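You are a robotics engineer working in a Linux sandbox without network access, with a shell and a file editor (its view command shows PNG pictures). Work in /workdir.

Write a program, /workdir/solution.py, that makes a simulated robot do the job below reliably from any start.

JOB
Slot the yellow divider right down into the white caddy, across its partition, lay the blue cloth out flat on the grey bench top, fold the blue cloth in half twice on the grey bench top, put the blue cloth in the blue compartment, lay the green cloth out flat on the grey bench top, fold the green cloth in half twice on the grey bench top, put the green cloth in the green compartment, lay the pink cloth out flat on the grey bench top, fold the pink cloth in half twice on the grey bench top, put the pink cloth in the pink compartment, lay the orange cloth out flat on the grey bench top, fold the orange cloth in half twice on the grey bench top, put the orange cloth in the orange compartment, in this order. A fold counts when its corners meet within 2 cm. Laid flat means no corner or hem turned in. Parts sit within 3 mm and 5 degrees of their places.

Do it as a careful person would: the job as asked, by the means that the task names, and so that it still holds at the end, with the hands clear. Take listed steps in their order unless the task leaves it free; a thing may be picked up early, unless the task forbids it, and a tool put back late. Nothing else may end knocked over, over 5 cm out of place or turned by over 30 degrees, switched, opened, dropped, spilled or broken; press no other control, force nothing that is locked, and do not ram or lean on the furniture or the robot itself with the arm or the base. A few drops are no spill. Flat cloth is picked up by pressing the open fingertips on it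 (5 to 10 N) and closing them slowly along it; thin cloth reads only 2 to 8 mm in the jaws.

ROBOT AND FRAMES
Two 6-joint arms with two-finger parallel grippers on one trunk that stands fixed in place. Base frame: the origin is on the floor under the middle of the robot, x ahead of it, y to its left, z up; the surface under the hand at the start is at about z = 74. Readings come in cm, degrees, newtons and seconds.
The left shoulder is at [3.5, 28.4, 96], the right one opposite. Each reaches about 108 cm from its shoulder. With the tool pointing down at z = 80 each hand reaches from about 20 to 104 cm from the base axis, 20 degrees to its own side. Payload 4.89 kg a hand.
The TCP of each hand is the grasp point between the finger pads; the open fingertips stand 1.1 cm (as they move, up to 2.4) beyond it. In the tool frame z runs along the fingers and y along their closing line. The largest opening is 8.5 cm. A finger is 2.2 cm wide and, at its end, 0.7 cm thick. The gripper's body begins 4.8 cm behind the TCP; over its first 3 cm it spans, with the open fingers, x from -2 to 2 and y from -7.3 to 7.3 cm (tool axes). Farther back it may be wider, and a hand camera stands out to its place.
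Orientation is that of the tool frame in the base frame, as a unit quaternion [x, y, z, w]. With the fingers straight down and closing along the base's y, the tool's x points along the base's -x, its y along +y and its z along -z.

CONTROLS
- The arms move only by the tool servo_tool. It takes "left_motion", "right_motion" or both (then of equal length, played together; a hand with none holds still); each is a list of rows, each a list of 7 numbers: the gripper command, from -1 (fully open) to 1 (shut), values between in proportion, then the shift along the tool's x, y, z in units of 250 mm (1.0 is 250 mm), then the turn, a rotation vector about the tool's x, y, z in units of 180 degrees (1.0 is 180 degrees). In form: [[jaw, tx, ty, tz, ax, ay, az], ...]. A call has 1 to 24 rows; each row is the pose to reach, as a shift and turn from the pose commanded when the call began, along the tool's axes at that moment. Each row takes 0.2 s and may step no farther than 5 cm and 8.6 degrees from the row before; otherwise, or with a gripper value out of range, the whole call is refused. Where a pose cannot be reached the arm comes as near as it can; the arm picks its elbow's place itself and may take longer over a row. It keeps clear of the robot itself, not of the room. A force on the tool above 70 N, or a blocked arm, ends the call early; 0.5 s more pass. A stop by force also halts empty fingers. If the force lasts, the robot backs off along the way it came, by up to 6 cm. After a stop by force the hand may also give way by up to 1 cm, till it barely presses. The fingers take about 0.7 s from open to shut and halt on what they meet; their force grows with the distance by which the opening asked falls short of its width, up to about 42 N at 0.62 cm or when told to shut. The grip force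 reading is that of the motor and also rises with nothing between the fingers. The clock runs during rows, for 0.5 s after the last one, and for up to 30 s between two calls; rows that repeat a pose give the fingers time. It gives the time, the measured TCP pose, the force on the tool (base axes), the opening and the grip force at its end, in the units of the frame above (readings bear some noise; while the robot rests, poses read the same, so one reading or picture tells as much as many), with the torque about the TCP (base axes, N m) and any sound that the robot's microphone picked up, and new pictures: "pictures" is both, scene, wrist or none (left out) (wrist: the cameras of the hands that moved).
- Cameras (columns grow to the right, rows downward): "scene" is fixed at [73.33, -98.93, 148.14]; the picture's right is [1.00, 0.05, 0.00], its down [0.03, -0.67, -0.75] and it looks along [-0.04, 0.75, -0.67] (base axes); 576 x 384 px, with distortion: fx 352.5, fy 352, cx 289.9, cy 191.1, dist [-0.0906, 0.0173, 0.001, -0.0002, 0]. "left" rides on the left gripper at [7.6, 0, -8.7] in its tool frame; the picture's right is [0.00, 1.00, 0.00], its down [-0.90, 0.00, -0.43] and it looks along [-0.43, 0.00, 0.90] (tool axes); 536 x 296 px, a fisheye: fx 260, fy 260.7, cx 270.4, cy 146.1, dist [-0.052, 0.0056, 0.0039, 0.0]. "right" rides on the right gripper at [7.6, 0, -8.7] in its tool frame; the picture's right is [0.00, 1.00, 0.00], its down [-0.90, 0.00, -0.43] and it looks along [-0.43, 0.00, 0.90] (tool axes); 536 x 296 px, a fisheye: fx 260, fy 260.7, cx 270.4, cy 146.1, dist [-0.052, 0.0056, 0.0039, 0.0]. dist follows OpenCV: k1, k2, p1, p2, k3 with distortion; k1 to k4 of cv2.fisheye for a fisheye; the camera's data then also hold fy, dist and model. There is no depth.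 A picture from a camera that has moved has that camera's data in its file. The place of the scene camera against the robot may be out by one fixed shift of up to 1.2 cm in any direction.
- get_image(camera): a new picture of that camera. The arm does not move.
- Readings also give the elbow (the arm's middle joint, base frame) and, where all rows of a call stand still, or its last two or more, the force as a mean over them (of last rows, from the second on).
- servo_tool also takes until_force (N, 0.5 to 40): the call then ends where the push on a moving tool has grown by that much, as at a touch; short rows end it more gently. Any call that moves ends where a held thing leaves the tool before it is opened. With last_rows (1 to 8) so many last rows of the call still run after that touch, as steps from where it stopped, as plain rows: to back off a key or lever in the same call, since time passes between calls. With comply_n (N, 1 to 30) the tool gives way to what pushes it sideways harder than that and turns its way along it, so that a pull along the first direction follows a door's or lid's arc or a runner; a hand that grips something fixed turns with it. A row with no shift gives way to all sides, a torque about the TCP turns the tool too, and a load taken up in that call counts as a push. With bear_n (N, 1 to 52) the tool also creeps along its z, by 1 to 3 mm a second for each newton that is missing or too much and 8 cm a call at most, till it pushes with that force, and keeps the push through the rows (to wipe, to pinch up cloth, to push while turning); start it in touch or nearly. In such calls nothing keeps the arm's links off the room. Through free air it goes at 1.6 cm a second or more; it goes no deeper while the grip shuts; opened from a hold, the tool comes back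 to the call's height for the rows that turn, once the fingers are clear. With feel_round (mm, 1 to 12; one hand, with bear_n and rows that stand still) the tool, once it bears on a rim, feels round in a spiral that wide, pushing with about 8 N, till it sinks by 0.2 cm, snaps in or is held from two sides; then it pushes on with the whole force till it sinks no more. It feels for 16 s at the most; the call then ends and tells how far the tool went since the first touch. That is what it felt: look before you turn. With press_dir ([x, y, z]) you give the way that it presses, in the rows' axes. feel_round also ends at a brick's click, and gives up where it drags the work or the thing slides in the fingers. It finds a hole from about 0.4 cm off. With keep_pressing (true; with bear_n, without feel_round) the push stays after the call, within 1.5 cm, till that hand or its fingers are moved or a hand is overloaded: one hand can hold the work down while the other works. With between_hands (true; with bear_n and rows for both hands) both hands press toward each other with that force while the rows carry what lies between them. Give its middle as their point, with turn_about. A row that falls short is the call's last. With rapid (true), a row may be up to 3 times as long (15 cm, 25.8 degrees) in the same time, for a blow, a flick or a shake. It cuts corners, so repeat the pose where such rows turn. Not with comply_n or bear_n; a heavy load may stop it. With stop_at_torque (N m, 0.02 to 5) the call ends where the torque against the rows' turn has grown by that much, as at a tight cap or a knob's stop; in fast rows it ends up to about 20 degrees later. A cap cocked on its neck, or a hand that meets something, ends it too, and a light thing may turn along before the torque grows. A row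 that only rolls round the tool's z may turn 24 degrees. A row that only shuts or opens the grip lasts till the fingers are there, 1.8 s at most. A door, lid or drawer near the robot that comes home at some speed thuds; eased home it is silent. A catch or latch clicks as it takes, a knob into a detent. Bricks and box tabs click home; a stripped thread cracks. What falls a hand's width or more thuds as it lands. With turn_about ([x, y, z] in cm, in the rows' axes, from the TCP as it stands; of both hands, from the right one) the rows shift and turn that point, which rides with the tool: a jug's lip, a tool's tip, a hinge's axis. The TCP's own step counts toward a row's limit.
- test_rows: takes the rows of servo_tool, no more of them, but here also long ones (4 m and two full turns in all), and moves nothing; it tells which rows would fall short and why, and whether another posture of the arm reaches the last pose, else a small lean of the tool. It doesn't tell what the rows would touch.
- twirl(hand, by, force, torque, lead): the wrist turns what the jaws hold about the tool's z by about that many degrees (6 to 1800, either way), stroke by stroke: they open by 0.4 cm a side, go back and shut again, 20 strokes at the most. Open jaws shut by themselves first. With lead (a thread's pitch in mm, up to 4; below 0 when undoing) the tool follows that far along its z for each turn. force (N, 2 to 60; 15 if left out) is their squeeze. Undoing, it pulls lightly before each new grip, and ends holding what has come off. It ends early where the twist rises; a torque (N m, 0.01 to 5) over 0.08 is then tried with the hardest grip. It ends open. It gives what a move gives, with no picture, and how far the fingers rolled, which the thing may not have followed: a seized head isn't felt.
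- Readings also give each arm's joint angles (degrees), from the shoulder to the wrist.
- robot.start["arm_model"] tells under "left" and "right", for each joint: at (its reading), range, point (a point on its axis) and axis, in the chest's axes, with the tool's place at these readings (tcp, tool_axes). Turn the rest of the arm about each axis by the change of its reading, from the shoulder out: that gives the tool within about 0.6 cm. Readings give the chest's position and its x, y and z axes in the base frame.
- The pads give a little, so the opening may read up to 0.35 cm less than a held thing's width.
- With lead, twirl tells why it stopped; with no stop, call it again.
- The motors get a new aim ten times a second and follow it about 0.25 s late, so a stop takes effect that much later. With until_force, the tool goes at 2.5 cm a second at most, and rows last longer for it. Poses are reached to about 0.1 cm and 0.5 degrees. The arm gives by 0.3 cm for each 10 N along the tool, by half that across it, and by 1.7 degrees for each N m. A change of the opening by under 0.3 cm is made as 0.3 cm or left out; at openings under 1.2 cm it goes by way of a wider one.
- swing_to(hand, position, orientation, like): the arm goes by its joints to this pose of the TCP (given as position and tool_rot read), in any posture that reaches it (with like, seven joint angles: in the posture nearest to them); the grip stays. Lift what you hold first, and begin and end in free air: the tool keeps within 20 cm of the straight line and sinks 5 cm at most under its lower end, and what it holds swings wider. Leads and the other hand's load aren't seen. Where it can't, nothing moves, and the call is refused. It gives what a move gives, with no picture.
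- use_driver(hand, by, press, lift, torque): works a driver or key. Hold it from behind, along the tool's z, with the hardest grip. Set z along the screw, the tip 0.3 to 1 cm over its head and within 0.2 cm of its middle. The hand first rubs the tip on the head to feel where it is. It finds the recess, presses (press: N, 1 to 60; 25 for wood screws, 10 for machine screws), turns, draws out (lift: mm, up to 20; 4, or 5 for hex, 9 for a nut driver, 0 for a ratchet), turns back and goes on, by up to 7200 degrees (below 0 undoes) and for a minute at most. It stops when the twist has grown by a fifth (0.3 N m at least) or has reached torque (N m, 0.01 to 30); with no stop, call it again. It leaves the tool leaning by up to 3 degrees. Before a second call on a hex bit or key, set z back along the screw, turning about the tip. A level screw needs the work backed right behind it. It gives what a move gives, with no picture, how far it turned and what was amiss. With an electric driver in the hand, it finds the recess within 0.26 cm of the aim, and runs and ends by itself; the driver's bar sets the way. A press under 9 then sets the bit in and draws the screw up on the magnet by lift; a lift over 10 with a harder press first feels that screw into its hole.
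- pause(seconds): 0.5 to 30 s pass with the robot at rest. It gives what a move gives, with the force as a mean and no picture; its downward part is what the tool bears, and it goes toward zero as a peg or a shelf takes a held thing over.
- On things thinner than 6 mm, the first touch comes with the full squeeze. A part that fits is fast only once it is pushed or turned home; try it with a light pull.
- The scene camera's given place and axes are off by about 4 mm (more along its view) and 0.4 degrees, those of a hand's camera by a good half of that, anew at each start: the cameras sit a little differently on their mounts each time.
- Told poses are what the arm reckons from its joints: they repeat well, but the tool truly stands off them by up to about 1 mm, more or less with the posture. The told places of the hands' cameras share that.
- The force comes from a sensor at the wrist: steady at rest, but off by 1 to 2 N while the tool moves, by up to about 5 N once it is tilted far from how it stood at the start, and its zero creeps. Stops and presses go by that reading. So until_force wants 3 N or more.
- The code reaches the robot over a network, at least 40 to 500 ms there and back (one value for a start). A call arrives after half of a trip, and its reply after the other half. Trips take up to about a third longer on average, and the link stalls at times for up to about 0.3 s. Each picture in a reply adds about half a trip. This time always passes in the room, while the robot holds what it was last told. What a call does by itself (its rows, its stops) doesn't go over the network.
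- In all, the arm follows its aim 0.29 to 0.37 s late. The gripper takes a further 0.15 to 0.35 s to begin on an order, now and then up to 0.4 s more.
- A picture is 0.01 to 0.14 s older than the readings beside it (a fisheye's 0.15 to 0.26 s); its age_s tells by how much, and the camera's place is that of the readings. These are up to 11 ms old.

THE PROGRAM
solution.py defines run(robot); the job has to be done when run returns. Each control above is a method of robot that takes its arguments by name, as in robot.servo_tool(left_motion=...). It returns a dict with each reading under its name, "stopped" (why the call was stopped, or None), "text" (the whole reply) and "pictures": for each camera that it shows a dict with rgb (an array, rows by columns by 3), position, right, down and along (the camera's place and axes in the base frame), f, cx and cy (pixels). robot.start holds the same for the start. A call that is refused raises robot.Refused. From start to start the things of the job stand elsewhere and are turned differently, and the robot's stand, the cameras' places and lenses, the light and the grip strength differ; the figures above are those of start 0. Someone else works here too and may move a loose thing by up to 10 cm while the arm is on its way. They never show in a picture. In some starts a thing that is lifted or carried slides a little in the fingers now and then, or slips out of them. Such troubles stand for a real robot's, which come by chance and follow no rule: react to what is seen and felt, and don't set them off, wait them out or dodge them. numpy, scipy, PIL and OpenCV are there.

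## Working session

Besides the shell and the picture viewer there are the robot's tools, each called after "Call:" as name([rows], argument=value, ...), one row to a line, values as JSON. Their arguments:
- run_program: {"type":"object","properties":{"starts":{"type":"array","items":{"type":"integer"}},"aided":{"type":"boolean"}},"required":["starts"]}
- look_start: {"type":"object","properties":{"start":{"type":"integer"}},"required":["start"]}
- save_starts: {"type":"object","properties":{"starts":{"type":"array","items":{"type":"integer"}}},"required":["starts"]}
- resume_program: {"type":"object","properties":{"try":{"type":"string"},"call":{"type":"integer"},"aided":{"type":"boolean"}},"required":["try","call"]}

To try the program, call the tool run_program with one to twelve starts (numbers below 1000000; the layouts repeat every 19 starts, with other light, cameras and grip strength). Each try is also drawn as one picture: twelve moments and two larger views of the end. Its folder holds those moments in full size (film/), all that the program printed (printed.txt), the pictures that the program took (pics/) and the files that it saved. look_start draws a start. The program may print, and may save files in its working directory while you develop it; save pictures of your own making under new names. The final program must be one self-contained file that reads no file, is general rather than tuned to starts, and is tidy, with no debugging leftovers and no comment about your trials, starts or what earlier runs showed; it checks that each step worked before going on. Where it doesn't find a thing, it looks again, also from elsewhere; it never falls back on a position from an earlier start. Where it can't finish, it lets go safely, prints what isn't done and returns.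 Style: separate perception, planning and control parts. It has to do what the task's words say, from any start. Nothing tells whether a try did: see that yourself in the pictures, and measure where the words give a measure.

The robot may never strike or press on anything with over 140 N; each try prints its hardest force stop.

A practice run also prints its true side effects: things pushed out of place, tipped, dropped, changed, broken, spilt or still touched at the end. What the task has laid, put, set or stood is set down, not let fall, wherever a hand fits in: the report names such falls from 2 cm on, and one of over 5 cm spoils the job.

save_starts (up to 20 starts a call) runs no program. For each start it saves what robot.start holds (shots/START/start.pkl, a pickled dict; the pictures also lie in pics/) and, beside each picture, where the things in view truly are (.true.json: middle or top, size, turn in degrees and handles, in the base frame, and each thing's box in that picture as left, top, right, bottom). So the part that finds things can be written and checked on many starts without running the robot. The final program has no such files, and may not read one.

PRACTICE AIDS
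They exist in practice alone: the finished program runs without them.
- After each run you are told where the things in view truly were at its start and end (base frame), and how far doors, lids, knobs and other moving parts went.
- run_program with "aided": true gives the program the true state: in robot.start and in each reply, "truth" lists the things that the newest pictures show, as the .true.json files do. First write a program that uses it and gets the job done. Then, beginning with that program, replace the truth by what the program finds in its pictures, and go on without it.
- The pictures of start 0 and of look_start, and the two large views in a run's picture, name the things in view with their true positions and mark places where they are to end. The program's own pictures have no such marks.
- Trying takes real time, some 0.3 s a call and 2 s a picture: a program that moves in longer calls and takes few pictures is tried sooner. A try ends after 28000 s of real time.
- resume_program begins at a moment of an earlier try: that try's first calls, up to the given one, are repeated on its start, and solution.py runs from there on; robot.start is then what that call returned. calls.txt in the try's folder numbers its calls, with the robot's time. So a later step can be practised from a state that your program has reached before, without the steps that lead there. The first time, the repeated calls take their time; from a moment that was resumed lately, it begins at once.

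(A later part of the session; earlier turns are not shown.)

View /workdir/v/a.png

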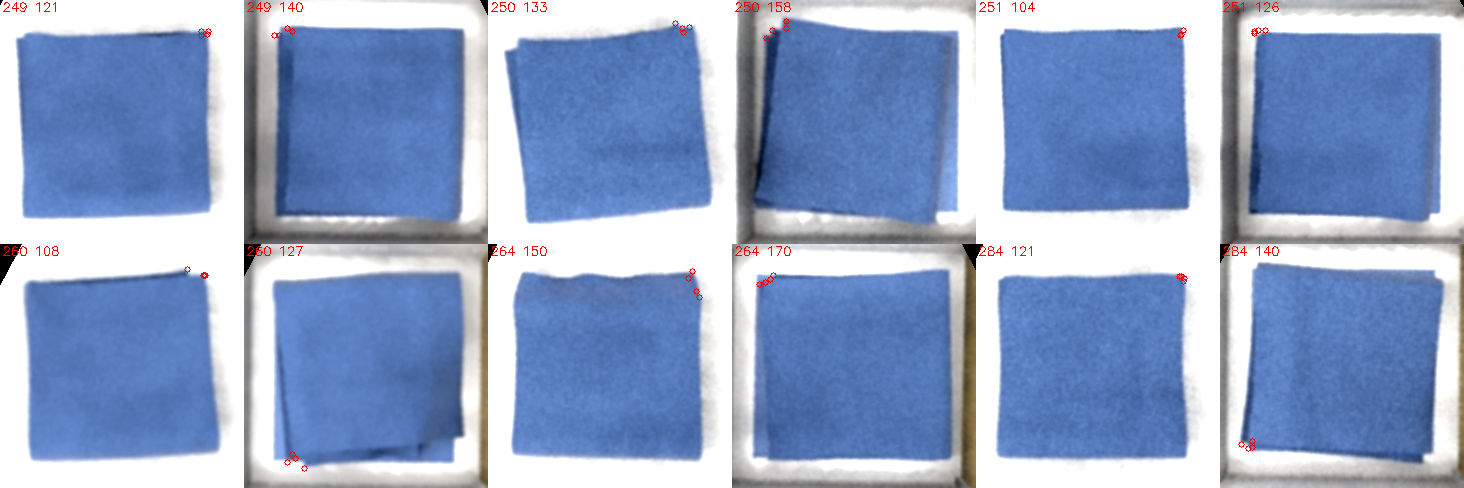

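```bash
cd /workdir && cat build.sh && wc -l src/p*.py && cat src/p4_clothplan.py
```

```text
#!/bin/bash
cd /workdir
if [ -n "$1" ]; then cat src/p[0-9]*.py src/dev.py src/dev2.py src/dev3.py src/$1 > solution.py; else cat src/p[0-9]*.py > solution.py; fi
cat src/p[0-9]*.py > lib.py
python3 -m py_compile solution.py
   91 src/p0_head.py
  304 src/p1_percep.py
  271 src/p2_cloth.py
  200 src/p3_plan.py
  522 src/p4_clothplan.py
  123 src/p5_control.py
  239 src/p6_hands.py
  316 src/p7_job.py
 2066 total
# ---- handling the divider --------------------------------------------------------------

DIVIDER_GRIP = np.array([-1.9, 0.0, 2.3])  # beside the middle, so that the fingers clear the partition


def divider_grip(divider, opening=0.0):
    return Pose(divider.to_base(DIVIDER_GRIP), divider.yaw, -divider.dip, opening)


def divider_seat(caddy):
    return Placed(caddy.to_base([0, 0, DIVIDER_SIZE[2] / 2]), wrap(caddy.yaw, 180))


def slotting(seat):
    """The hand's poses that work the divider in, weaving so that it finds its way: first the far end into its slot,
    then the near end, then the notch over the partition."""
    rim = CADDY_HEIGHT - CADDY_FLOOR
    along, across = np.eye(5)[:2]
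    about_end = np.array([0, 0.5, 0, -np.degrees(1 / DIVIDER_SIZE[0]), 0])

    def weave(first, last, way, swings):
        line = np.linspace(first, last, len(swings))
        return [(x, 0, z, 0, dip) + swing * way for (x, z, dip), swing in zip(line, swings)]

    points = [(-0.3, 0, rim + 1.8, 0, 3.5),
              *weave((-0.3, rim + 1.05, 3.5), (-0.3, rim + 0.4, 3.5), across, [0.25, -0.25] * 3),
              *weave((-0.15, rim + 0.2, 3.5), (0.5, rim - 0.8, 3.5), across,
                     [0.25, -0.25] * 3 + [0.17, -0.12, 0.07, 0]),
              *weave((0.5, rim - 0.8, 3), (0.65, rim - 0.8, -0.3), about_end,
                     np.linspace(0.15, 0.5, 43) * np.sin(np.linspace(0, 7 * np.pi, 43))),
              *weave((0.3, rim / 2 + 0.15, 0), (0.3, rim / 2 - 0.6, 0), along, [0.3, -0.3] * 3 + [0]),
              (0.3, 0, -0.4, 0, 0)]
    return [divider_grip(Placed(seat.to_base(point[:3]), seat.yaw + point[3], point[4])) for point in points]


# ---- handling cloth --------------------------------------------------------------------

SMALL_BITE, LARGE_BITE = 2.7, 3.6  # the openings from which a cloth is pinched up
CLAMP_DEPTH = 2.3  # how far the fingers reach into a cloth from its side
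IRONING = 0.8  # how far they stroke a corner outward before they shut on it
RELEASE = 2.4  # the opening that lets go of a folded cloth
OFF_EDGE = 1.55  # how far from the edge the middle of a finger passes along it
LEANS = ((60, 0), (54, 0), (54, 8), (52, 15), (48, 22), (48, 30))  # tilts and splays at the edge, the best first


@dataclass(frozen=True)
class Track:
    """A straight way over a surface for one hand, or for two side by side."""
    origin: np.ndarray
    way: np.ndarray
    yaws: dict
    sense: float = 0.0  # 1 where the left hand keeps to the left of the way, -1 where the right one does
    span: float = 0.0
    splay: float = 0.0  # how far two hands lean away from each other

    def at(self, along, height, tilt=0.0, opening=0.0):
        """The hands' poses at a point of the track; with a positive tilt the wrists go ahead."""
        poses = {}
        for hand, yaw in self.yaws.items():
            outward = self.sense * SIDE[hand] * leftward(self.way)
            xy = self.origin[:2] + along * self.way + outward * self.span / 2
            poses[hand] = touching(xy, self.origin[2] + height, yaw, opening, tilt * self.way + self.splay * outward)
        return poses

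    def moved(self, middle, by, ahead):
        """The track turned by an angle, with its origin so far ahead of a place."""
        way = direction(heading(self.way) + by)
        return replace(self, origin=middle + ahead * at_height(way, 0), way=way,
                       yaws={hand: yaw + by for hand, yaw in self.yaws.items()})

    def spanning(self, span):
        return replace(self, span=span, splay=float(np.clip(2 * (19 - span), 0, 16)))


def raised(poses, by):
    return {hand: pose.raised(by) for hand, pose in poses.items()}


class Plan:
    def landmarks(self, reach):
        """The stages by which to judge whether the arms can carry the plan out."""
        raise NotImplementedError

    def suits(self, reach):
        return reach.allows(*self.landmarks(reach))


@dataclass(frozen=True)
class Laying(Plan):
    """How a cloth is taken up, hung from the hands and laid down along a track, up to the track's origin."""
    grips: dict
    track: Track
    free: float  # how far the cloth hangs below the fingertips
    drag: float  # how far its end is drawn over the surface
    tilt: float
    height: float = 0.3

    def hanging(self):
        return self.track.at(-self.free - self.drag - 2, self.free + 2.5)

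    def ascent(self, reach):
        lifts = [{hand: pose.raised(share * (self.free + 1.5)).but(opening=0.0) for hand, pose in self.grips.items()}
                 for share in (1, 0.75, 0.5, 0.25)]
        return [next(filter(reach.allows, lifts), lifts[-1]), self.hanging()]

    def descent(self):
        at, free = self.track.at, self.free
        return [at(-free - self.drag, free), at(-free - self.drag / 2, free - 1.5), at(-free, free - 3),
                at(-1.5, 3, self.tilt), at(0, self.height, self.tilt)]

    def retreat(self, opening):
        return self.track.at(0.3 + self.tilt / 12, self.height + 3.6 - self.tilt / 16, self.tilt, opening)

    def landmarks(self, reach):
        return [self.grips, *self.ascent(reach), *self.descent()[::2], self.retreat(RELEASE)]

    def suits(self, reach):
        stages = [reach.with_rests(stage) for stage in self.landmarks(reach)]
        return reach.allows(*stages) and reach.passes(*stages[1:3])


class Draping(Laying):
    """A laying that lets the cloth down beside the bench and draws it over the edge, so that no hem is stubbed."""

    def hanging(self):
        return self.track.at(-self.drag, self.free + 2.5, self.tilt / 2)

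    def descent(self):
        return [self.track.at(along, self.height + above, self.tilt)
                for along, above in ((-self.drag, 1), (5 - self.drag, 0), (0, 0))]


@dataclass(frozen=True)
class Sliding(Plan):
    """How the hands press their open fingertips on a cloth and slide it over the bench, from stop to stop."""
    stops: list

    def approach(self):
        return [raised(self.stops[0], above) for above in (1.5, 0.5, 0)]

    def push(self):
        rows = []
        for first, last in zip(self.stops, self.stops[1:]):
            count = 3 + int(max(norm(last[hand].xy - first[hand].xy) for hand in first) / 1.3)
            rows += [{hand: first[hand].toward(last[hand], share) for hand in first}
                     for share in np.linspace(0, 1, count)]
        return rows

    def landmarks(self, reach):
        return [raised(self.stops[0], 7), *self.stops, raised(self.stops[-1], 7)]


@dataclass(frozen=True)
class Clamping(Plan):
    """How the hands reach under the corners that overhang the bench's edge, and clamp all layers there.

    Each hand's track begins where its fingertips are to hold the cloth, and leads out of the cloth.
    The jaws read more than LEAST_HOLD where they have all layers. OVERHANGS are tried in turn till they do:
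    a limp layer wants little overhang, and a short one much.
    """
    tracks: list
    tilt: float
    splay: float  # leans the hands over the bench, away from the robot's trunk
    ironing: tuple  # the hands that stroke the cloth's own corners out, lest they fold a creased one over

    def approach(self):
        poses = self.entry(deep=0)
        return {hand: pose.but(position=pose.position - 4.7 * pose.axes[:, 2]) for hand, pose in poses.items()}

    def entry(self, share=1.0, sunk=1.0, swing=0.0, deep=1.0):
        height = -0.3 - sunk * (3.9 - self.splay / 45)
        outward = swing * (0.4 - self.splay / 35) + sunk * self.splay / 75
        poses = {}
        for track in self.tracks:
            (hand,) = track.yaws
            inward = share * (self.tilt - 34) / 20 + deep * IRONING * (hand in self.ironing)
            pose = replace(track, splay=self.splay).at(-inward, height, self.tilt, self.OPENING * share)[hand]
            poses[hand] = pose.at(pose.xy - [outward, 0])
        return poses

    def closing(self):
        """The lower fingers rise under the drooping cloth and swing out with it; only then the upper ones come down."""
        rising = (0.9, 0.75), (0.8, 0.5, 0.6), (0.7, 0.3, 1), (0.55, 0.15, 1), (0.4, 0.15, 0.5)
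        stroking = [(LEAST_OPENING / self.OPENING, 0.15, 0, deep) for deep in (1, 1, 2 / 3, 1 / 3, 0)]
        return [self.entry(*point) for point in (*rising, *stroking, (0, 0, 0, 0), (0, 0, 0, 0))]

    def landmarks(self, reach):
        return [self.approach(), self.entry(), *self.ascent(), *self.descent(), self.retreat()]

    def suits(self, reach):
        return reach.allows(*self.landmarks(reach), gap=-np.inf)


@dataclass(frozen=True)
class Flipping(Clamping):
    """Turns one end of a cloth over, on a slack arc, and holds it level over the other end."""
    goals: list  # the hands' tracks at the other end
    spin: float

    OPENING, LEAST_HOLD, OVERHANGS = 6.2, 0.185, (2.05, 1.5, 2.6)

    def on_arc(self, share, height, spun, along=0.0, opening=0.0):
        poses = {}
        for track, goal in zip(self.tracks, self.goals):
            (hand,), radius = track.yaws, norm(goal.origin - track.origin) / 2
            first, last = (replace(way, splay=splay).at(along - 0.4 * height, height * radius, tilt, opening)[hand]
                           for way, tilt, splay in ((track, self.tilt, self.splay), (goal, 56, 10)))
            poses[hand] = first.toward(last, share).spun(SIDE[hand] * spun * self.spin)
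        return poses

    def ascent(self):
        arc = (0.05, 0.25, 0.15), (0.14, 0.5, 0.3), (0.4, 0.88, 0.5), (0.5, 1, 0.63)
        return [self.on_arc(*point) for point in arc]

    def descent(self):
        return [self.on_arc(*point) for point in ((0.72, 0.7, 0.8), (0.9, 0.35, 0.93), (1, 0.12, 1))]

    def retreat(self):
        return self.on_arc(1, 0.15, 1, 4.5, RELEASE)


class Turning(Flipping):
    """Turns a whole cloth over: lifts it, lets it down beside the bench and draws it back over the edge."""

    LEAST_HOLD, OVERHANGS = 0.115, (2.05, 1.45)

    def ascent(self):
        lifting, hanging = [(0.05, 0.25, 0.15), (0.1, 0.6, 0.3), (0.05, 1.3, 0.5)], [(-0.05, 1.95, 0.6)] * 4
        return [self.on_arc(*point) for point in (*lifting, *hanging, (-0.05, 1, 0.6), (0.4, 0.85, 0.7))]


@dataclass(frozen=True)
class Stowing(Clamping):
    """Hangs a folded cloth from its four own corners, carries it over the caddy's walls and lays it down."""
    start: Track  # the hand's track, turned toward the cloth's diagonal
    goal: Track  # the same in the compartment

    OPENING, LEAST_HOLD, OVERHANGS = 7.2, 0.3, (2.3, 2.9, 1.7)
    SKEW = 27  # how far that track is turned
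    FREE = 15.0  # how far the cloth hangs below the fingertips

    def on(self, track, *point):
        return {hand: pose.swung(self.SKEW - 2 - self.splay / 2) for hand, pose in track.at(*point).items()}

    def ascent(self):
        clear = self.FREE + DIVIDER_SIZE[2] + 2.5
        return [*(self.on(self.start, *point) for point in ((-2, 5, 45), (-7, 13, 25), (-7, clear, 25))),
                self.on(self.goal, 3 - self.FREE, clear, 25)]

    def descent(self):
        landing = [(ahead - self.FREE, self.FREE - down, 25) for ahead, down in ((2, -0.3), (3.6, 1.9), (7.7, 4.8))]
        return [self.on(self.goal, *point) for point in (*landing, (-2.3, 4.3, 30), (-1.9, 2.3, 30))]

    def retreat(self):
        return self.on(self.goal, 1.7, 6, 30, RELEASE)


def in_order(options):
    return [plan for _, plan in sorted(options, key=lambda option: option[0])]


def work_spot(room, edge):
    """The place by the bench's edge, nearly ahead of the robot, that has the most room for the flat cloth."""
    def cost(spot):
        return room.crowding(rectangle(spot, edge.yaw, CLOTH_SIDE + 2, CLOTH_SIDE + 3)) + spot[1] ** 2 / 8

    return min((edge.to_base([CLOTH_SIDE / 2 + 3, along, 0]) for along in range(-14, 15)), key=cost)


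def place_aside(spot, room):
    """A free place behind the work spot."""
    return min((spot + [26, shift, 0] for shift in range(-15, 26, 5)),
               key=lambda place: room.crowding(rectangle(place, 0, 22, 22)))


@dataclass(frozen=True)
class Bite:
    """A pinch beside a corner that holds one of its sides level."""
    place: np.ndarray
    side: np.ndarray  # the way that side runs
    inward: np.ndarray
    opening: float

    @classmethod
    def beside(cls, corner, forward, z, opening):
        side, other = (corner.ahead, corner.behind) if forward else (corner.behind, corner.ahead)
        inward = leftward(side) if forward else -leftward(side)
        depth = opening / 2 + 0.45
        narrowing = np.clip(depth * (other @ side) / max(other @ inward, 0.3), -0.5, 2.0)
        place = corner.tip + (opening - 0.8 + narrowing) * side + depth * inward
        return cls(at_height(place, z), side, inward, opening)


def two_hand_spreads(bites, spot, reach, room):
    """The ways to spread a cloth by the hem between two bites, the easiest first. That hem ends nearest the robot."""
    free = CLOTH_SIDE - bites[0].opening - 0.4
    options = []
    for order, flips, lean in itertools.product((1, -1), ((0, 0), (0, 1), (1, 0)), (0, 10, 18)):
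        held = dict(zip(HANDS, bites[::order]))
        chord = held["right"].place - held["left"].place
        swing = wrap(heading(chord) + 90)
        yaws = {hand: SIDE[hand] * (180 * flip - 90) for hand, flip in zip(HANDS, flips)}
        track = Track(spot, direction(180), yaws, -1).spanning(np.clip(norm(chord) - 1.5, 9, 19))
        grips = {}
        for hand, bite in held.items():
            yaw = yaws[hand] + swing + wrap(heading(bite.side) - heading(SIDE[hand] * chord))
            apart = -lean * direction(yaw) * (direction(yaw) @ bite.side)
            grips[hand] = touching(bite.place, bite.place[2], yaw, bite.opening, apart)
        if abs(swing) < 125 and reach.allows(grips):
            cost = abs(swing) + 60 * sum(flips) + 2 * lean + 15 * order - 8 * min(reach.gap(grips), 5)
            track = track.moved(spot, 0, free - CLOTH_SIDE / 2)
            options += [(cost - 3 * tilt - 8 * drag, Laying(grips, track, free, drag, tilt))
                        for tilt, drag in itertools.product((30, 15, 0), (7, 4, 2))]
    return in_order(options)


def one_hand_spreads(bites, spot, reach, room):
    """The ways to hang a cloth from one of some bites and lay it down again, the easiest first."""
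    half = CLOTH_SIDE / np.sqrt(2)
    free = 2 * half - 5
    beds = [(spot + [2, shift, 0], bearing) for bearing in (-115, -90, -65, 65, 90, 115) for shift in (-5, 0, 5, 10)]
    costs = [room.crowding(rectangle(middle, bearing, 2 * half + 12, 20)) + norm(middle - spot)
             + abs(abs(bearing) - 90) / 6 for middle, bearing in beds]
    options = []
    for hand, bite, lean, facing in itertools.product(HANDS, bites, (0, 15, -15), (1, -1)):
        yaw = wrap(heading(facing * bite.side), about=reach.bearing(hand, bite.place))
        grips = {hand: touching(bite.place, bite.place[2], yaw, bite.opening, lean * direction(yaw))}
        if reach.allows(grips, raised(grips, 7)):
            for cost, (middle, bearing) in zip(costs, beds):
                by = wrap(yaw + bearing - heading(bite.inward), about=reach.bearing(hand, middle)) - yaw
                track = Track(middle, bite.inward, {hand: yaw}).moved(middle, by, free - half)
                options.append((cost + abs(by) / 15 + abs(lean), Laying(grips, track, free, 4, 30)))
    return in_order(options)


def pair_promise(cloth, first, second, laid):
    """How likely two corners, anticlockwise in this order, are the two ends of a hem that isn't turned in."""
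    chord = second.tip - first.tip
    run = (second.place - first.place) % cloth.perimeter
    bends = [abs(wrap(heading(way) - heading(chord))) for way in (first.ahead, -second.behind)]
    doubt = ((max(norm(chord) - CLOTH_SIDE - 0.5, 0) / 1.5) ** 2 + (max(run - CLOTH_SIDE - 1, 0) / 7) ** 2
             + (max(CLOTH_SIDE - 3 - run, 0) / 3.5) ** 2 + (max(max(bends) - 45, 0) / 30) ** 2)
    if cloth.opened > 0.72:
        doubt += 2 * np.clip(CLOTH_SIDE - 0.8 - norm(chord), 0, 2) + 2 * (1 - cross(unit(chord), laid))
    return np.sqrt(first.promise * second.promise) * (np.exp(-doubt / 2) + 0.02) * (13 < norm(chord) < 33)


def spreads(cloth, spot, reach, room, shunned, laid, most_hands, opening):
    """The ways to open a cloth out, the most promising first.

    They keep off the shunned places. 'laid' is the way that the cloth was last laid down, or zero.
    """
    hull = cv2.convexHull(np.float32(cloth.outline))[:, 0]
    corners, lifted = [], laid.any()
    for corner in cloth.corners():
        promise = corner.promise + (0.15 if lifted else 0.02) * corner.pointed * (depth_inside(hull, corner.tip) < 1)
        promise *= 0.05 ** sum(norm(corner.tip - place) < 5 for place in shunned)
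        corners.append(replace(corner, promise=promise / (1 + room.crowding(rectangle(corner.tip, 0, 5, 5)) / 4)))
    choices = [(-corner.promise * (0.03 if lifted else 0.2) * min(norm(corner.tip - cloth.middle) / 14, 1.2),
                (one_hand_spreads, corner, corner)) for corner in corners]
    if most_hands == 2:
        choices += [(-pair_promise(cloth, *pair, laid), (two_hand_spreads, *pair))
                    for pair in itertools.permutations(corners, 2)]
    for planner, first, second in in_order(choice for choice in choices if choice[0] < 0):
        bites = Bite.beside(first, True, spot[2], opening), Bite.beside(second, False, spot[2], opening)
        if all(room.fingers_fit(bite.place) for bite in bites):
            plans = (plan for plan in planner(bites, spot, reach, room) if plan.suits(reach))
            yield from itertools.compress(plans, (rank in (0, 1, 3, 6, 10, 15) for rank in range(16)))


def pressing(lie, inward, span):
    """The poses of two hands whose open fingertips stand side by side on a flat cloth, so far inward of a place."""
    yaws = {hand: lie.yaw - 90 * SIDE[hand] for hand in HANDS}
    return Track(lie.to_base([inward, 0, 0]), direction(lie.yaw), yaws, 1, span).at(0, 0.2, 0, 8.0)


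def danglings(frame, spot, edge):
    """The ways to let the near half of a cloth hang over the bench's edge, where all that is turned in falls open,
    and to draw it back by its far hem."""
    far = Placed(at_height(frame[2:].mean(0), spot[2]), heading(leftward(frame[2] - frame[3])))
    for staying in (12, 15):
        lies = [Placed(edge.to_base([inward, edge.to_own(spot)[1], 0]), edge.yaw)
                for inward in (staying, CLOTH_SIDE + 1.5)]
        yield Sliding([pressing(lie, -5.8, np.clip(norm(frame[2] - frame[3]) - 4.5, 16, 21)) for lie in (far, *lies)])


def smoothings(frame, k, reach):
    """The ways to stroke a corner out with the opening fingers: one holds the cloth, the other pushes on."""
    way = unit(frame[k] - frame[k - 2])
    options = []
    for hand, half in itertools.product(HANDS, (90, -90)):
        yaw = wrap(heading(way) + half)
        track = Track(at_height(frame[k] - 6 * way, reach.bench_z), way, {hand: yaw})
        stops = [track.at(0.6 * (opening - 1.5), 0.2, -3.5, opening) for opening in np.linspace(1.5, FULL_OPENING, 4)]
        options.append((abs(yaw) - SIDE[hand] * way[1], Sliding(stops)))
    return in_order(options)


def first_folds(frame, spot, edge):
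    """The ways to lift the flat cloth by its midline and lay it down doubled."""
    opening = 3.4
    midline = (frame[0] + frame[3] - frame[1] - frame[2]) / 2
    swing = heading(midline) - 90
    line = Track(at_height(frame.mean(0), spot[2]), direction(swing), {hand: swing - 90 * SIDE[hand] for hand in HANDS},
                 1, norm(midline) - 3.8)
    for tilt, inward, outward in itertools.product((35, 20, 5), (20, 17, 14.5), (4, 2.5)):
        track = line.moved(edge.to_base([inward, edge.to_own(spot)[1], 0]), edge.yaw - swing, 0)
        yield Draping(line.at(0, 0, 0, opening), track, (CLOTH_SIDE - opening) / 2, inward + outward, tilt, 1.6)


def lie_of(frame, z):
    """The middle of a frame's first side, facing the opposite side."""
    return Placed(at_height(frame[:2].mean(0), z), heading(frame[2:].mean(0) - frame[:2].mean(0)))


def squared(frame):
    """The frame of a flat cloth that has the same first side."""
    return np.vstack([frame[:2], frame[1::-1] + CLOTH_SIDE * leftward(unit(frame[1] - frame[0]))])


def berths(frame, overhang, edge, room, reach, planner):
    """The places at which a frame's first side overhangs the bench's edge, the best for a planner first."""
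    corners = lie_of(frame, 0).to_own(at_height(frame, 0))
    options = []
    for along in np.arange(-10, 22.1, 2):
        berth = edge.to_base(corners + [-overhang, along, 0])[:, :2]
        plan = next((plan for plan in planner(berth) if plan.suits(reach)), None)
        if plan:
            hands = rectangle(berth[2:].mean(0), edge.yaw, 8, norm(berth[3] - berth[2]) + 21)
            crowding = room.crowding(berth + [overhang + 2.3, 0]) + room.crowding(hands) / 3
            detour = abs(along) / 4 + abs((berth - frame)[:, 1].mean()) / 2
            options.append((crowding + detour + plan.splay - plan.tilt, berth))
    return in_order(options)


def unbent(frame, berth):
    """The frame of a cloth that lies about a berth, with its corners in that order and its overhang straightened."""
    frame = min((np.roll(frame, k, 0) for k in range(4)), key=lambda rolled: norm(rolled - berth).sum())
    sides = frame[:2] - frame[:1:-1]
    lengths = np.maximum(norm(sides), norm(berth[:2] - berth[:1:-1]))
    return np.vstack([frame[:1:-1] + unit(sides) * lengths[:, None], frame[2:]])


def has_berthed(frame, berth):
    off = (frame - berth)[:2]
    return abs(off[:, 0].mean()) < 0.35 and (abs(off) < [0.8, 2.0]).all()


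def slidings(frame, berth, reach, leading):
    """The ways to slide a cloth to a berth: a flat one with both hands, a folded one with one hand, whose fingers stand
    along a long cloth and across a square one."""
    lie, goal = lie_of(frame, reach.bench_z), lie_of(berth, reach.bench_z)
    if norm(frame[1] - frame[0]) > 0.75 * CLOTH_SIDE:
        return [Sliding([pressing(place, 8.6, 19) for place in (lie, goal)])]
    is_long = norm(frame[2] - frame[1]) > 0.75 * CLOTH_SIDE
    inward, yaw, opening, thickness = (CLOTH_SIDE / 2, 90, 8.0, 0.4) if is_long else (6.8, 0, 6.0, 0.7)
    options = []
    for hand, half, laps in itertools.product(HANDS, (0, 180), (0, -1, 1)):
        by = wrap(goal.yaw - lie.yaw) + 360 * laps
        midway = wrap(lie.yaw + yaw + half + by / 2, about=reach.bearing(hand, lie.position))
        first, last = (touching(place.to_base([inward, 0, 0]), reach.bench_z + thickness, midway + share * by, opening)
                       for place, share in ((lie, -0.5), (goal, 0.5)))
        turned = last.at((first.xy + last.xy) / 2)
        options.append((2 * abs(by) + abs(midway) + 100 * (hand != leading),
                        Sliding([{hand: pose} for pose in (first, turned, last)])))
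    return in_order(options)


def side_track(hand, corner, other, margin, depth, z):
    """The track of a hand that lies on its side and holds a cloth so deep, so far from a corner toward another."""
    along = unit(other - corner)
    outward = SIDE[hand] * leftward(along) * np.sign(along[0])
    way = unit(outward - along / 9)
    yaws = {hand: wrap(heading(way) - 90 * SIDE[hand])}
    return Track(at_height(corner + margin * along - depth * outward, z), way, yaws, -1)


def clamp_margin(corner, edge):
    """How far from an overhanging corner the middle of a finger passes."""
    return -edge.to_own(at_height(corner, 0))[0] - OFF_EDGE


def flippings(kind, corners, places, edge, ironing):
    """The ways to turn two overhanging corners over onto two places."""
    depth, z = min(CLAMP_DEPTH, (norm(corners[1] - corners[0]) - IRONING) / 2 - 3.7), edge.position[2]
    for (tilt, splay), spin in itertools.product(LEANS, (168, 160, 150)):
        tracks, goals = [], []
        for hand, corner, place in zip(HANDS, corners, places):
            margin = clamp_margin(corner, edge)
            tracks.append(side_track(hand, corner, place, margin, depth, z))
            goals.append(side_track(hand, place, corner, margin + splay / 45, depth + 0.2, z))
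        yield kind(tracks, tilt, splay, ironing, goals, spin)


def turnings(frame, edge):
    places = edge.to_base(edge.to_own(at_height(frame[:2], 0)) * [0, 1, 0] + [CLOTH_SIDE + 3, 0, 0])
    return flippings(Turning, frame[:2], places[:, :2], edge, HANDS)


def second_folds(frame, edge, hand):
    """The ways to fold a doubled cloth again, whose open side lies toward a hand.

    The first crease slips on as the fingers open, so it is put down short. The upper layers draw back from the open
    side as the cloth is put away, so they are laid a little toward it.
    """
    allowances = [(0.0 if holder == hand else -0.7, 0.2 * SIDE[hand]) for holder in HANDS]
    return flippings(Flipping, frame[:2], frame[:1:-1] + allowances, edge, (hand,))


def stowings(frame, edge, hand, caddy, colour, reach):
    """The ways to take a folded cloth by the overhanging corner on a hand's side and lay it in its compartment.

    That corner ends by the caddy's outer wall, which is lower than the divider.
    """
    k, label = HANDS.index(hand), LABELS[colour]
    track = side_track(hand, frame[k], frame[3 - k], clamp_margin(frame[k], edge), CLAMP_DEPTH + 0.3, edge.position[2])
    start = track.moved(track.origin, SIDE[hand] * Stowing.SKEW, 0)
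    lie = Placed(at_height(frame.mean(0), edge.position[2]), heading(frame[k] - frame[k + 2]))
    for lean, end in itertools.product(LEANS, (-1, 1)):
        bed = Placed(caddy.to_base([*label, 0]), caddy.yaw + heading([end, np.sign(label[1])]))
        by = wrap(bed.yaw - lie.yaw, about=reach.bearing(hand, bed.position) - start.yaws[hand])
        yield Stowing([track], *lean, (hand,), start, start.moved(bed.to_base(lie.to_own(start.origin)), by, 0))
```

```bash
cd /workdir && cat src/p7_job.py
```

```text
# ======================================================================================
# The job
# ======================================================================================

class Step:
    def __init__(self, lookout):
        self.lookout, self.hands, self.arms, self.reach = lookout, lookout.hands, lookout.arms, lookout.reach


class DividerStep(Step):
    """Takes the divider from its stand and slots it into the caddy."""

    name = "slotting the divider into the caddy"

    def do(self):
        divider = None
        for _ in range(5):
            try:
                self.carry_in(divider or self.lookout.see_divider())
            except Trouble as trouble:
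                print(f"The divider needs another go: {trouble}.")
            divider = self.feel_in_slot() if self.lookout.caddy else None
            if divider and self.is_home(divider):
                return
        raise Trouble("the divider would not go home")

    def is_home(self, divider):
        ends = divider_seat(self.lookout.caddy).to_own(divider.to_base(DIVIDER_ENDS))
        return abs(ends[:, 2]).max() < 0.3

    def holds(self, view):
        return divider_in_place(view, divider_seat(self.lookout.caddy))

    def carry_in(self, divider):
        """Carries the divider into its slot, or back to where it stood if it doesn't go in."""
        hand, caddy = self.lookout.hand, self.lookout.caddy
        if not divider_in_place(self.lookout.look_from(hand, divider_grip(divider, 3.0).raised(4)), divider):
            raise Trouble("it has been moved")
        try:
            self.hands.take(hand, divider_grip(divider, 3.0))
            self.hands.carry(hand, slotting(divider_seat(caddy))[0])
            view = self.arms.look(hand)
            if sum(label_in_place(view, caddy, colour) for colour in CLOTHS) < 2:
                raise Trouble("the caddy has been moved")
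            if self.hands.slot(hand, divider_seat(caddy)) > 0.6:
                raise Trouble("it has not found its slot")
        except Trouble:
            if self.hands.holding():
                self.hands.put_back(hand, divider_grip(divider))
            raise
        finally:
            self.arms.open([hand], 3.0)

    def feel_in_slot(self):
        """The divider's pose, from a press on either end, if it stands in its slot. Otherwise None."""
        if not self.holds(self.lookout.see_caddy()):
            return None
        hand, seat = self.lookout.hand, divider_seat(self.lookout.caddy)
        tops = seat.to_base(DIVIDER_ENDS + [0, 0, DIVIDER_SIZE[2] / 2])
        near, far = (self.hands.feel(hand, top, seat.yaw - 90 * SIDE[hand], CADDY_HEIGHT + 0.5) - top[2]
                     for top in tops)
        return Placed(seat.to_base([0, 0, (near + far) / 2]), seat.yaw, heading([norm(tops[1] - tops[0]), near - far]))


class ClothStep(Step):
    """Lays a cloth out, folds it twice and puts it away. Where a part of that turns out badly, it starts afresh."""

    MOST_ATTEMPTS, MOST_MOVES, MOST_TURNS = 8, 90, 3
    PATIENCE = 6  # after so many fruitless spreads with two hands the cloth is hung from one corner

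    def __init__(self, lookout, colour):
        super().__init__(lookout)
        self.colour = colour
        self.name = f"laying out, folding and putting away the {colour} cloth"
        self.moves = iter(range(self.MOST_MOVES))
        self.patience = self.PATIENCE
        self.clearings = 3  # how often another cloth may yet be laid aside
        self.leeway = 0.0  # how much of the checks' safety margin is given up
        self.near = None  # where the cloth was last laid down
        self.laid = np.zeros(2)  # the way that it was laid down
        self.shunned = []  # the places where pinching it is of no use
        self.missed = False  # whether a pinch has failed since
        self.dangled = False  # whether the cloth has hung over the bench's edge since
        self.turns = 0  # how often it has been turned over since
        self.smoothings = 0  # after how many of these turns a corner was last stroked out

    def do(self):
        for attempt in range(self.MOST_ATTEMPTS):
            self.leeway = 0.05 * attempt
            try:
                return self.stow(self.fold_again(self.fold(self.lay_flat())))
            except Trouble as trouble:
                self.recover(trouble)
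        raise Trouble(f"the {self.colour} cloth went wrong time after time")

    def holds(self, view):
        return label_covered(view, self.lookout.caddy, self.colour)

    def recover(self, trouble):
        print(f"The {self.colour} cloth needs another go: {trouble}.")
        self.hands.let_go(self.spot())

    def room(self):
        return Room(self.lookout.bench, self.colour)

    def spot(self):
        edge = self.lookout.edge
        return work_spot(self.room(), edge)

    def note_laid(self, spot, way):
        self.lookout.bench.forget(self.colour)
        self.near, self.laid, self.shunned = spot[:2], way, []
        self.missed = self.dangled = False
        self.turns = self.smoothings = 0

    def see(self, height, thickness):
        cloth = self.lookout.see_cloth(self.colour, height, thickness, self.near)
        if cloth is None:
            raise Trouble("it is not on the bench")
        return cloth

    def berth(self, frame, overhang, planner):
        """A place, fit for a planner's clamping, at which the first side of a frame overhangs the bench's edge."""
        for berth in berths(frame, overhang, self.lookout.edge, self.room(), self.reach, planner):
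            if self.hands.find(planner(berth)):
                return berth
        raise Trouble("the arms cannot work at the bench's edge")

    def slide(self, frame, berth):
        self.hands.slide(self.hands.choose(slidings(frame, berth, self.reach, self.lookout.hand)))
        self.lookout.bench.forget(self.colour)
        self.near, self.shunned = berth.mean(0), []

    # ---- laying out ----

    def lay_flat(self):
        """Works at the cloth till nothing is turned in. Gives the flat cloth."""
        limits = (min(checks ** 2 / 80 - 0.02, 1.3) for checks in itertools.count())
        for _ in self.moves:
            try:
                cloth = self.lookout.see_cloth(self.colour, 38 if self.near is None else 48, 0.15, self.near)
                if cloth is None:
                    self.take_out()
                elif self.turns and cloth.is_nearly_flat() and cloth.unevenness() <= next(limits):
                    if cloth.unevenness() > 0.3:
                        print(f"A corner of the {self.colour} cloth stays creased.")
                    return cloth
                else:
                    self.flatten(cloth)
            except Trouble as trouble:
                self.recover(trouble)
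        raise Trouble("it would not lie flat")

    def flatten(self, cloth):
        """Makes the one move that the cloth needs next."""
        if cloth.opened > 0.58:
            self.patience = self.PATIENCE
        if cloth.is_nearly_flat():
            if self.smoothings < self.turns and cloth.corner_faults().max() > 0.15:
                return self.smooth(cloth)
            if not self.dangled:
                return self.dangle(cloth)
            if cloth.near_hem_is_open() and self.turns < self.MOST_TURNS:
                return self.turn_over(cloth)
        if not self.make_room():
            self.spread(cloth, self.spot())

    def spread(self, cloth, spot):
        """A small bite is apt to leave the layers below behind; a large one holds more surely."""
        most_hands = 2 if self.patience > 0 else 1
        opening = LARGE_BITE if cloth.opened > 0.58 or self.missed else SMALL_BITE
        plan = self.hands.choose(
            spreads(cloth, spot, self.reach, self.room(), self.shunned, self.laid, most_hands, opening))
        try:
            self.hands.spread(plan)
        except Trouble:
            if self.missed:
                empty = [hand for hand in plan.grips if hand not in self.hands.holding(0.04)]
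                self.shunned += [plan.grips[hand].xy for hand in empty or plan.grips]
            self.missed = True
            raise
        self.patience = self.patience - 1 if len(plan.grips) == 2 else self.PATIENCE
        self.note_laid(spot, plan.track.way)

    def dangle(self, cloth):
        self.dangled = True
        self.hands.slide(self.hands.choose(danglings(cloth.frame, self.spot(), self.lookout.edge)))

    def turn_over(self, cloth):
        """Lets the far hem fall open, and brings it to the bench's edge."""
        self.turns, self.dangled = self.turns + 1, False
        frame, edge = squared(cloth.frame), self.lookout.edge
        for overhang in Turning.OVERHANGS:
            berth = self.berth(frame, overhang, lambda frame: turnings(frame, edge))
            self.slide(frame, berth)
            frame, plan = berth, self.hands.choose(turnings(berth, edge))
            if self.hands.clamp(plan):
                self.near = self.near + [overhang + 3, 0]
                return self.hands.put_down(plan)
        self.turns = self.MOST_TURNS
        raise Trouble("the fingers would not get hold of its hem")

    def smooth(self, cloth):
        self.smoothings = self.turns
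        self.hands.slide(self.hands.choose(smoothings(cloth.frame, np.argmax(cloth.corner_faults()), self.reach)))

    def make_room(self):
        """Lays another cloth aside if it lies where this one is to be laid out. Gives whether there was one."""
        spot = self.spot()
        others = set(self.lookout.bench.cloths_in(rectangle(spot, 0, CLOTH_SIDE, CLOTH_SIDE))) - {self.colour}
        if not others or self.clearings == 0:
            return False
        self.clearings -= 1
        other = ClothStep(self.lookout, min(others))
        cloth, room = other.see(42, 0.15), other.room()
        plan = self.hands.choose(spreads(cloth, spot, self.reach, room, [], other.laid, 1, LARGE_BITE))
        self.hands.pinch(plan.grips)
        self.arms.follow(plan.ascent(self.reach)[:1], step=4)
        self.hands.let_go(place_aside(spot, room))
        self.lookout.look_down(spot[:2] + [15, 0], 48)
        return True

    def take_out(self):
        """Takes the cloth out of the caddy and lays it on the bench."""
        view, spot = self.lookout.see_caddy(), self.spot()
        caddy = self.lookout.caddy
        for place in places_in_caddy(view, caddy, self.colour):
            if all(norm(place[:2] - tried) > 2 for tried in self.shunned):
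                self.shunned.append(place[:2])
                bites = [Bite(place, direction(yaw), direction(yaw + 90), LARGE_BITE)
                         for yaw in (caddy.yaw, caddy.yaw + 90)]
                plan = self.hands.choose(one_hand_spreads(bites, spot, self.reach, self.room()))
                self.hands.spread(plan)
                self.lookout.bare_labels.add(self.colour)
                return self.note_laid(spot, plan.track.way)
        raise Trouble("it is nowhere to be seen")

    # ---- folding and putting away ----

    def fold(self, flat):
        spot = self.spot()
        plan = self.hands.choose(first_folds(flat.frame, spot, self.lookout.edge))
        self.hands.fold(plan)
        self.note_laid(plan.track.origin[:2] - plan.free / 2 * plan.track.way, plan.track.way)
        cloth = self.see(42, 0.4)
        self.shunned = list(cloth.frame[2:])
        if cloth.first_fold_error(self.laid) > self.leeway:
            raise Trouble("the corners of the first fold don't meet")
        return cloth

    def slide_out(self, frame, berth):
        """Slides the folded cloth till it lies at a berth. Gives its frame there."""
        for _ in range(3):
            self.slide(frame, berth)
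            frame = unbent(self.see(38, 0.3).frame, berth)
            if has_berthed(frame, berth):
                return frame
        raise Trouble("it would not slide to the bench's edge")

    def take_at_edge(self, frame, overhangs, planner):
        """Slides the folded cloth out over the bench's edge and lifts it there. Gives the planner's plan for that."""
        for overhang in overhangs:
            frame = self.slide_out(frame, self.berth(frame, overhang, planner))
            plan = self.hands.choose(planner(frame))
            if self.hands.clamp(plan):
                return plan
        raise Trouble("the fingers would not get hold of all its layers")

    def fold_again(self, doubled):
        """Gives the direction in which the cloth's four own corners then lie."""
        hand, edge = self.lookout.hand, self.lookout.edge
        plan = self.take_at_edge(np.roll(doubled.frame, -int(SIDE[hand]), 0), Flipping.OVERHANGS,
                                 lambda frame: second_folds(frame, edge, hand))
        self.hands.put_down(plan)
        self.note_laid(self.near + [CLOTH_SIDE / 4, 0], direction(180))
        self.patience = 0
        return unit([1, SIDE[hand]])

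    def stow(self, open_corner):
        hand, caddy = self.lookout.hand, self.lookout.caddy
        cloth = self.see(30, 0.7)
        if cloth.second_fold_error(open_corner) > self.leeway:
            raise Trouble("the corners of the second fold don't meet")
        frame = np.roll(cloth.frame, HANDS.index(hand) - np.argmax(cloth.frame @ open_corner), 0)
        plan = self.take_at_edge(frame, Stowing.OVERHANGS,
                                 lambda frame: stowings(frame, self.lookout.edge, hand, caddy, self.colour, self.reach))
        view = self.arms.look(hand)
        if not any(label_in_place(view, caddy, colour) for colour in CLOTHS):
            self.hands.let_go(self.spot())
            self.lookout.see_caddy()
            raise Trouble("the caddy has been moved")
        self.hands.put_down(plan)
        self.lookout.bench.forget(self.colour)
        self.lookout.bare_labels.discard(self.colour)
        view = self.lookout.look_down(caddy.to_base([*LABELS[self.colour], 0])[:2], 30)
        if stowing_error(view, caddy, self.colour) > 2 * self.leeway:
            self.take_out()
            raise Trouble("it did not stay folded in its compartment")


def run(robot):
    lookout = Lookout(Hands(Arms(robot), Reach(robot.start)))
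    steps = [DividerStep(lookout)] + [ClothStep(lookout, colour) for colour in CLOTHS]
    done = []
    try:
        for step in steps:
            step.do()
            done.append(step)
        view = lookout.see_caddy()
        done = [step for step in steps if step.holds(view)]
    except Trouble as trouble:
        print(f"Giving up: {trouble}.")
    with contextlib.suppress(Trouble):
        lookout.hands.travel(lookout.reach.with_rests({}, lookout.arms.poses()))
    undone = [step.name for step in steps if step not in done]
    print("Not done: " + "; ".join(undone) + "." if undone else "The job is done.")
```

```bash
cd /workdir && mkdir -p old/src_060 && cp src/p*.py old/src_060/ && python3 fs.py 060; python3 t44.py 2>&1 | tail -20; cat f2v.py | head -50; ls -d */060* 2>/dev/null | head
```

```text
249 SLOT 0.14 68.2 
  B@100 .36 [2] !stopped in row 14 (right hand): the held thing left the tool .64 [2] u6.53 d u-0.07(25.2,36.0) > T54/8 u-0.29(25.2,35.6) [2] F1#102=0.7 E-0.58 > 60/0 F2#121=0.6 E-0.85 > 60/0 STOW#140=1.3 top2.2 E-1.17 STOP t 389.2
250 SLOT 0.18 63.1 
  B@92 .36 [2] u0.65(22.3,32.5) d u0.43(24.1,34.6) > T48/30 u0.01(24.5,34.7) d u0.14(24.8,34.9) > T48/30 u0.07(24.8,35.2) d u0.07(24.8,35.2) [2] F1#114=1.1 E-0.86 > 48/22 F2#133=1.0 E-0.57 > 52/15 STOW#158=1.8 top2.3 E-1.11 STOP t 399.0
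251 SLOT 0.17 67.1 
  B@99 .36 [2] u6.61 d u-0.17(24.6,34.7) > T48/22 u-0.35(25.1,35.9) [2] F1#85=0.3 E-0.61 > 52/15 F2#104=0.4 E-0.93 > 54/8 STOW#126=0.8 top1.9 E-1.20 STOP t 333.5
260 SLOT 0.02 66.1 
  B@107 .36 [2] u2.45 d u-0.17(24.8,35.0) > T60/0 u-0.35(25.2,35.9) [2] F1#89=1.3 E-0.26 > 60/0 F2#108=1.4 E-0.02 > 60/0 STOW#127=1.3 top2.3 E-1.22 STOP t 334.8
264 SLOT 0.79 68.0 !it has not found its slot. SLOT 0.17 149.0 
  B@181 .36 [2] u0.83(22.0,31.5) d u1.03(23.3,33.0) [2] u5.02 d u-0.36(25.2,35.8) > T48/22 u-0.36(24.8,35.1) [2] F1#131=0.9 E-0.66 > 52/15 F2#150=1.9 E-0.69 > 54/0 STOW#170=1.2 top1.9 E-1.21 STOP t 466.5
284 SLOT 0.1 72.1 
  B@106 .36 [2] u0.81(22.4,31.8) d u0.80(23.7,33.3) [2] u5.38 d u-0.29(25.2,35.7) > T60/0 u-0.28(24.5,35.0) [2] F1#103=0.9 E-0.71 > 60/0 F2#121=0.4 E-0.82 > 60/0 STOW#140=0.8 top1.9 E-0.99 STOP t 415.9
"""f2v.py RUN: the F2 and stow pictures with the true corners"""
from tv import *
T=[]
for f in sorted(glob.glob(f"runs/{sys.argv[1]}*/log.txt")):
  for l in open(f):
    p=l.split()
    if l.startswith("SEE") and float(p[3])>=0.7:
        d=load(f[:-7]+f'v{int(p[1]):04d}.pkl'); t=d['truth'][p[2]+' cloth']; z=74.62 if float(p[3])<1 else 74.9
        top=TopView(d['view'],z,t['centre'],8.5,0.07); im,px=draw(top)
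        g=cv2.cvtColor(im,cv2.COLOR_BGR2GRAY).astype(float); m=np.median(g[90:150,90:150]); im=np.uint8(np.clip(im+1.2*(g-m)[...,None]+25,0,255)).copy()
        for q in t['own_corners']: cv2.circle(im,px(q),3,(0,0,255),1)
        cv2.putText(im,f[14:-8]+' '+p[1],(2,11),0,0.42,(0,0,255),1); T.append(im)
mont(T,'v/a.png',6,1)
runs/060_start249
runs/060_start250
runs/060_start251
runs/060_start260
runs/060_start264
runs/060_start284
```

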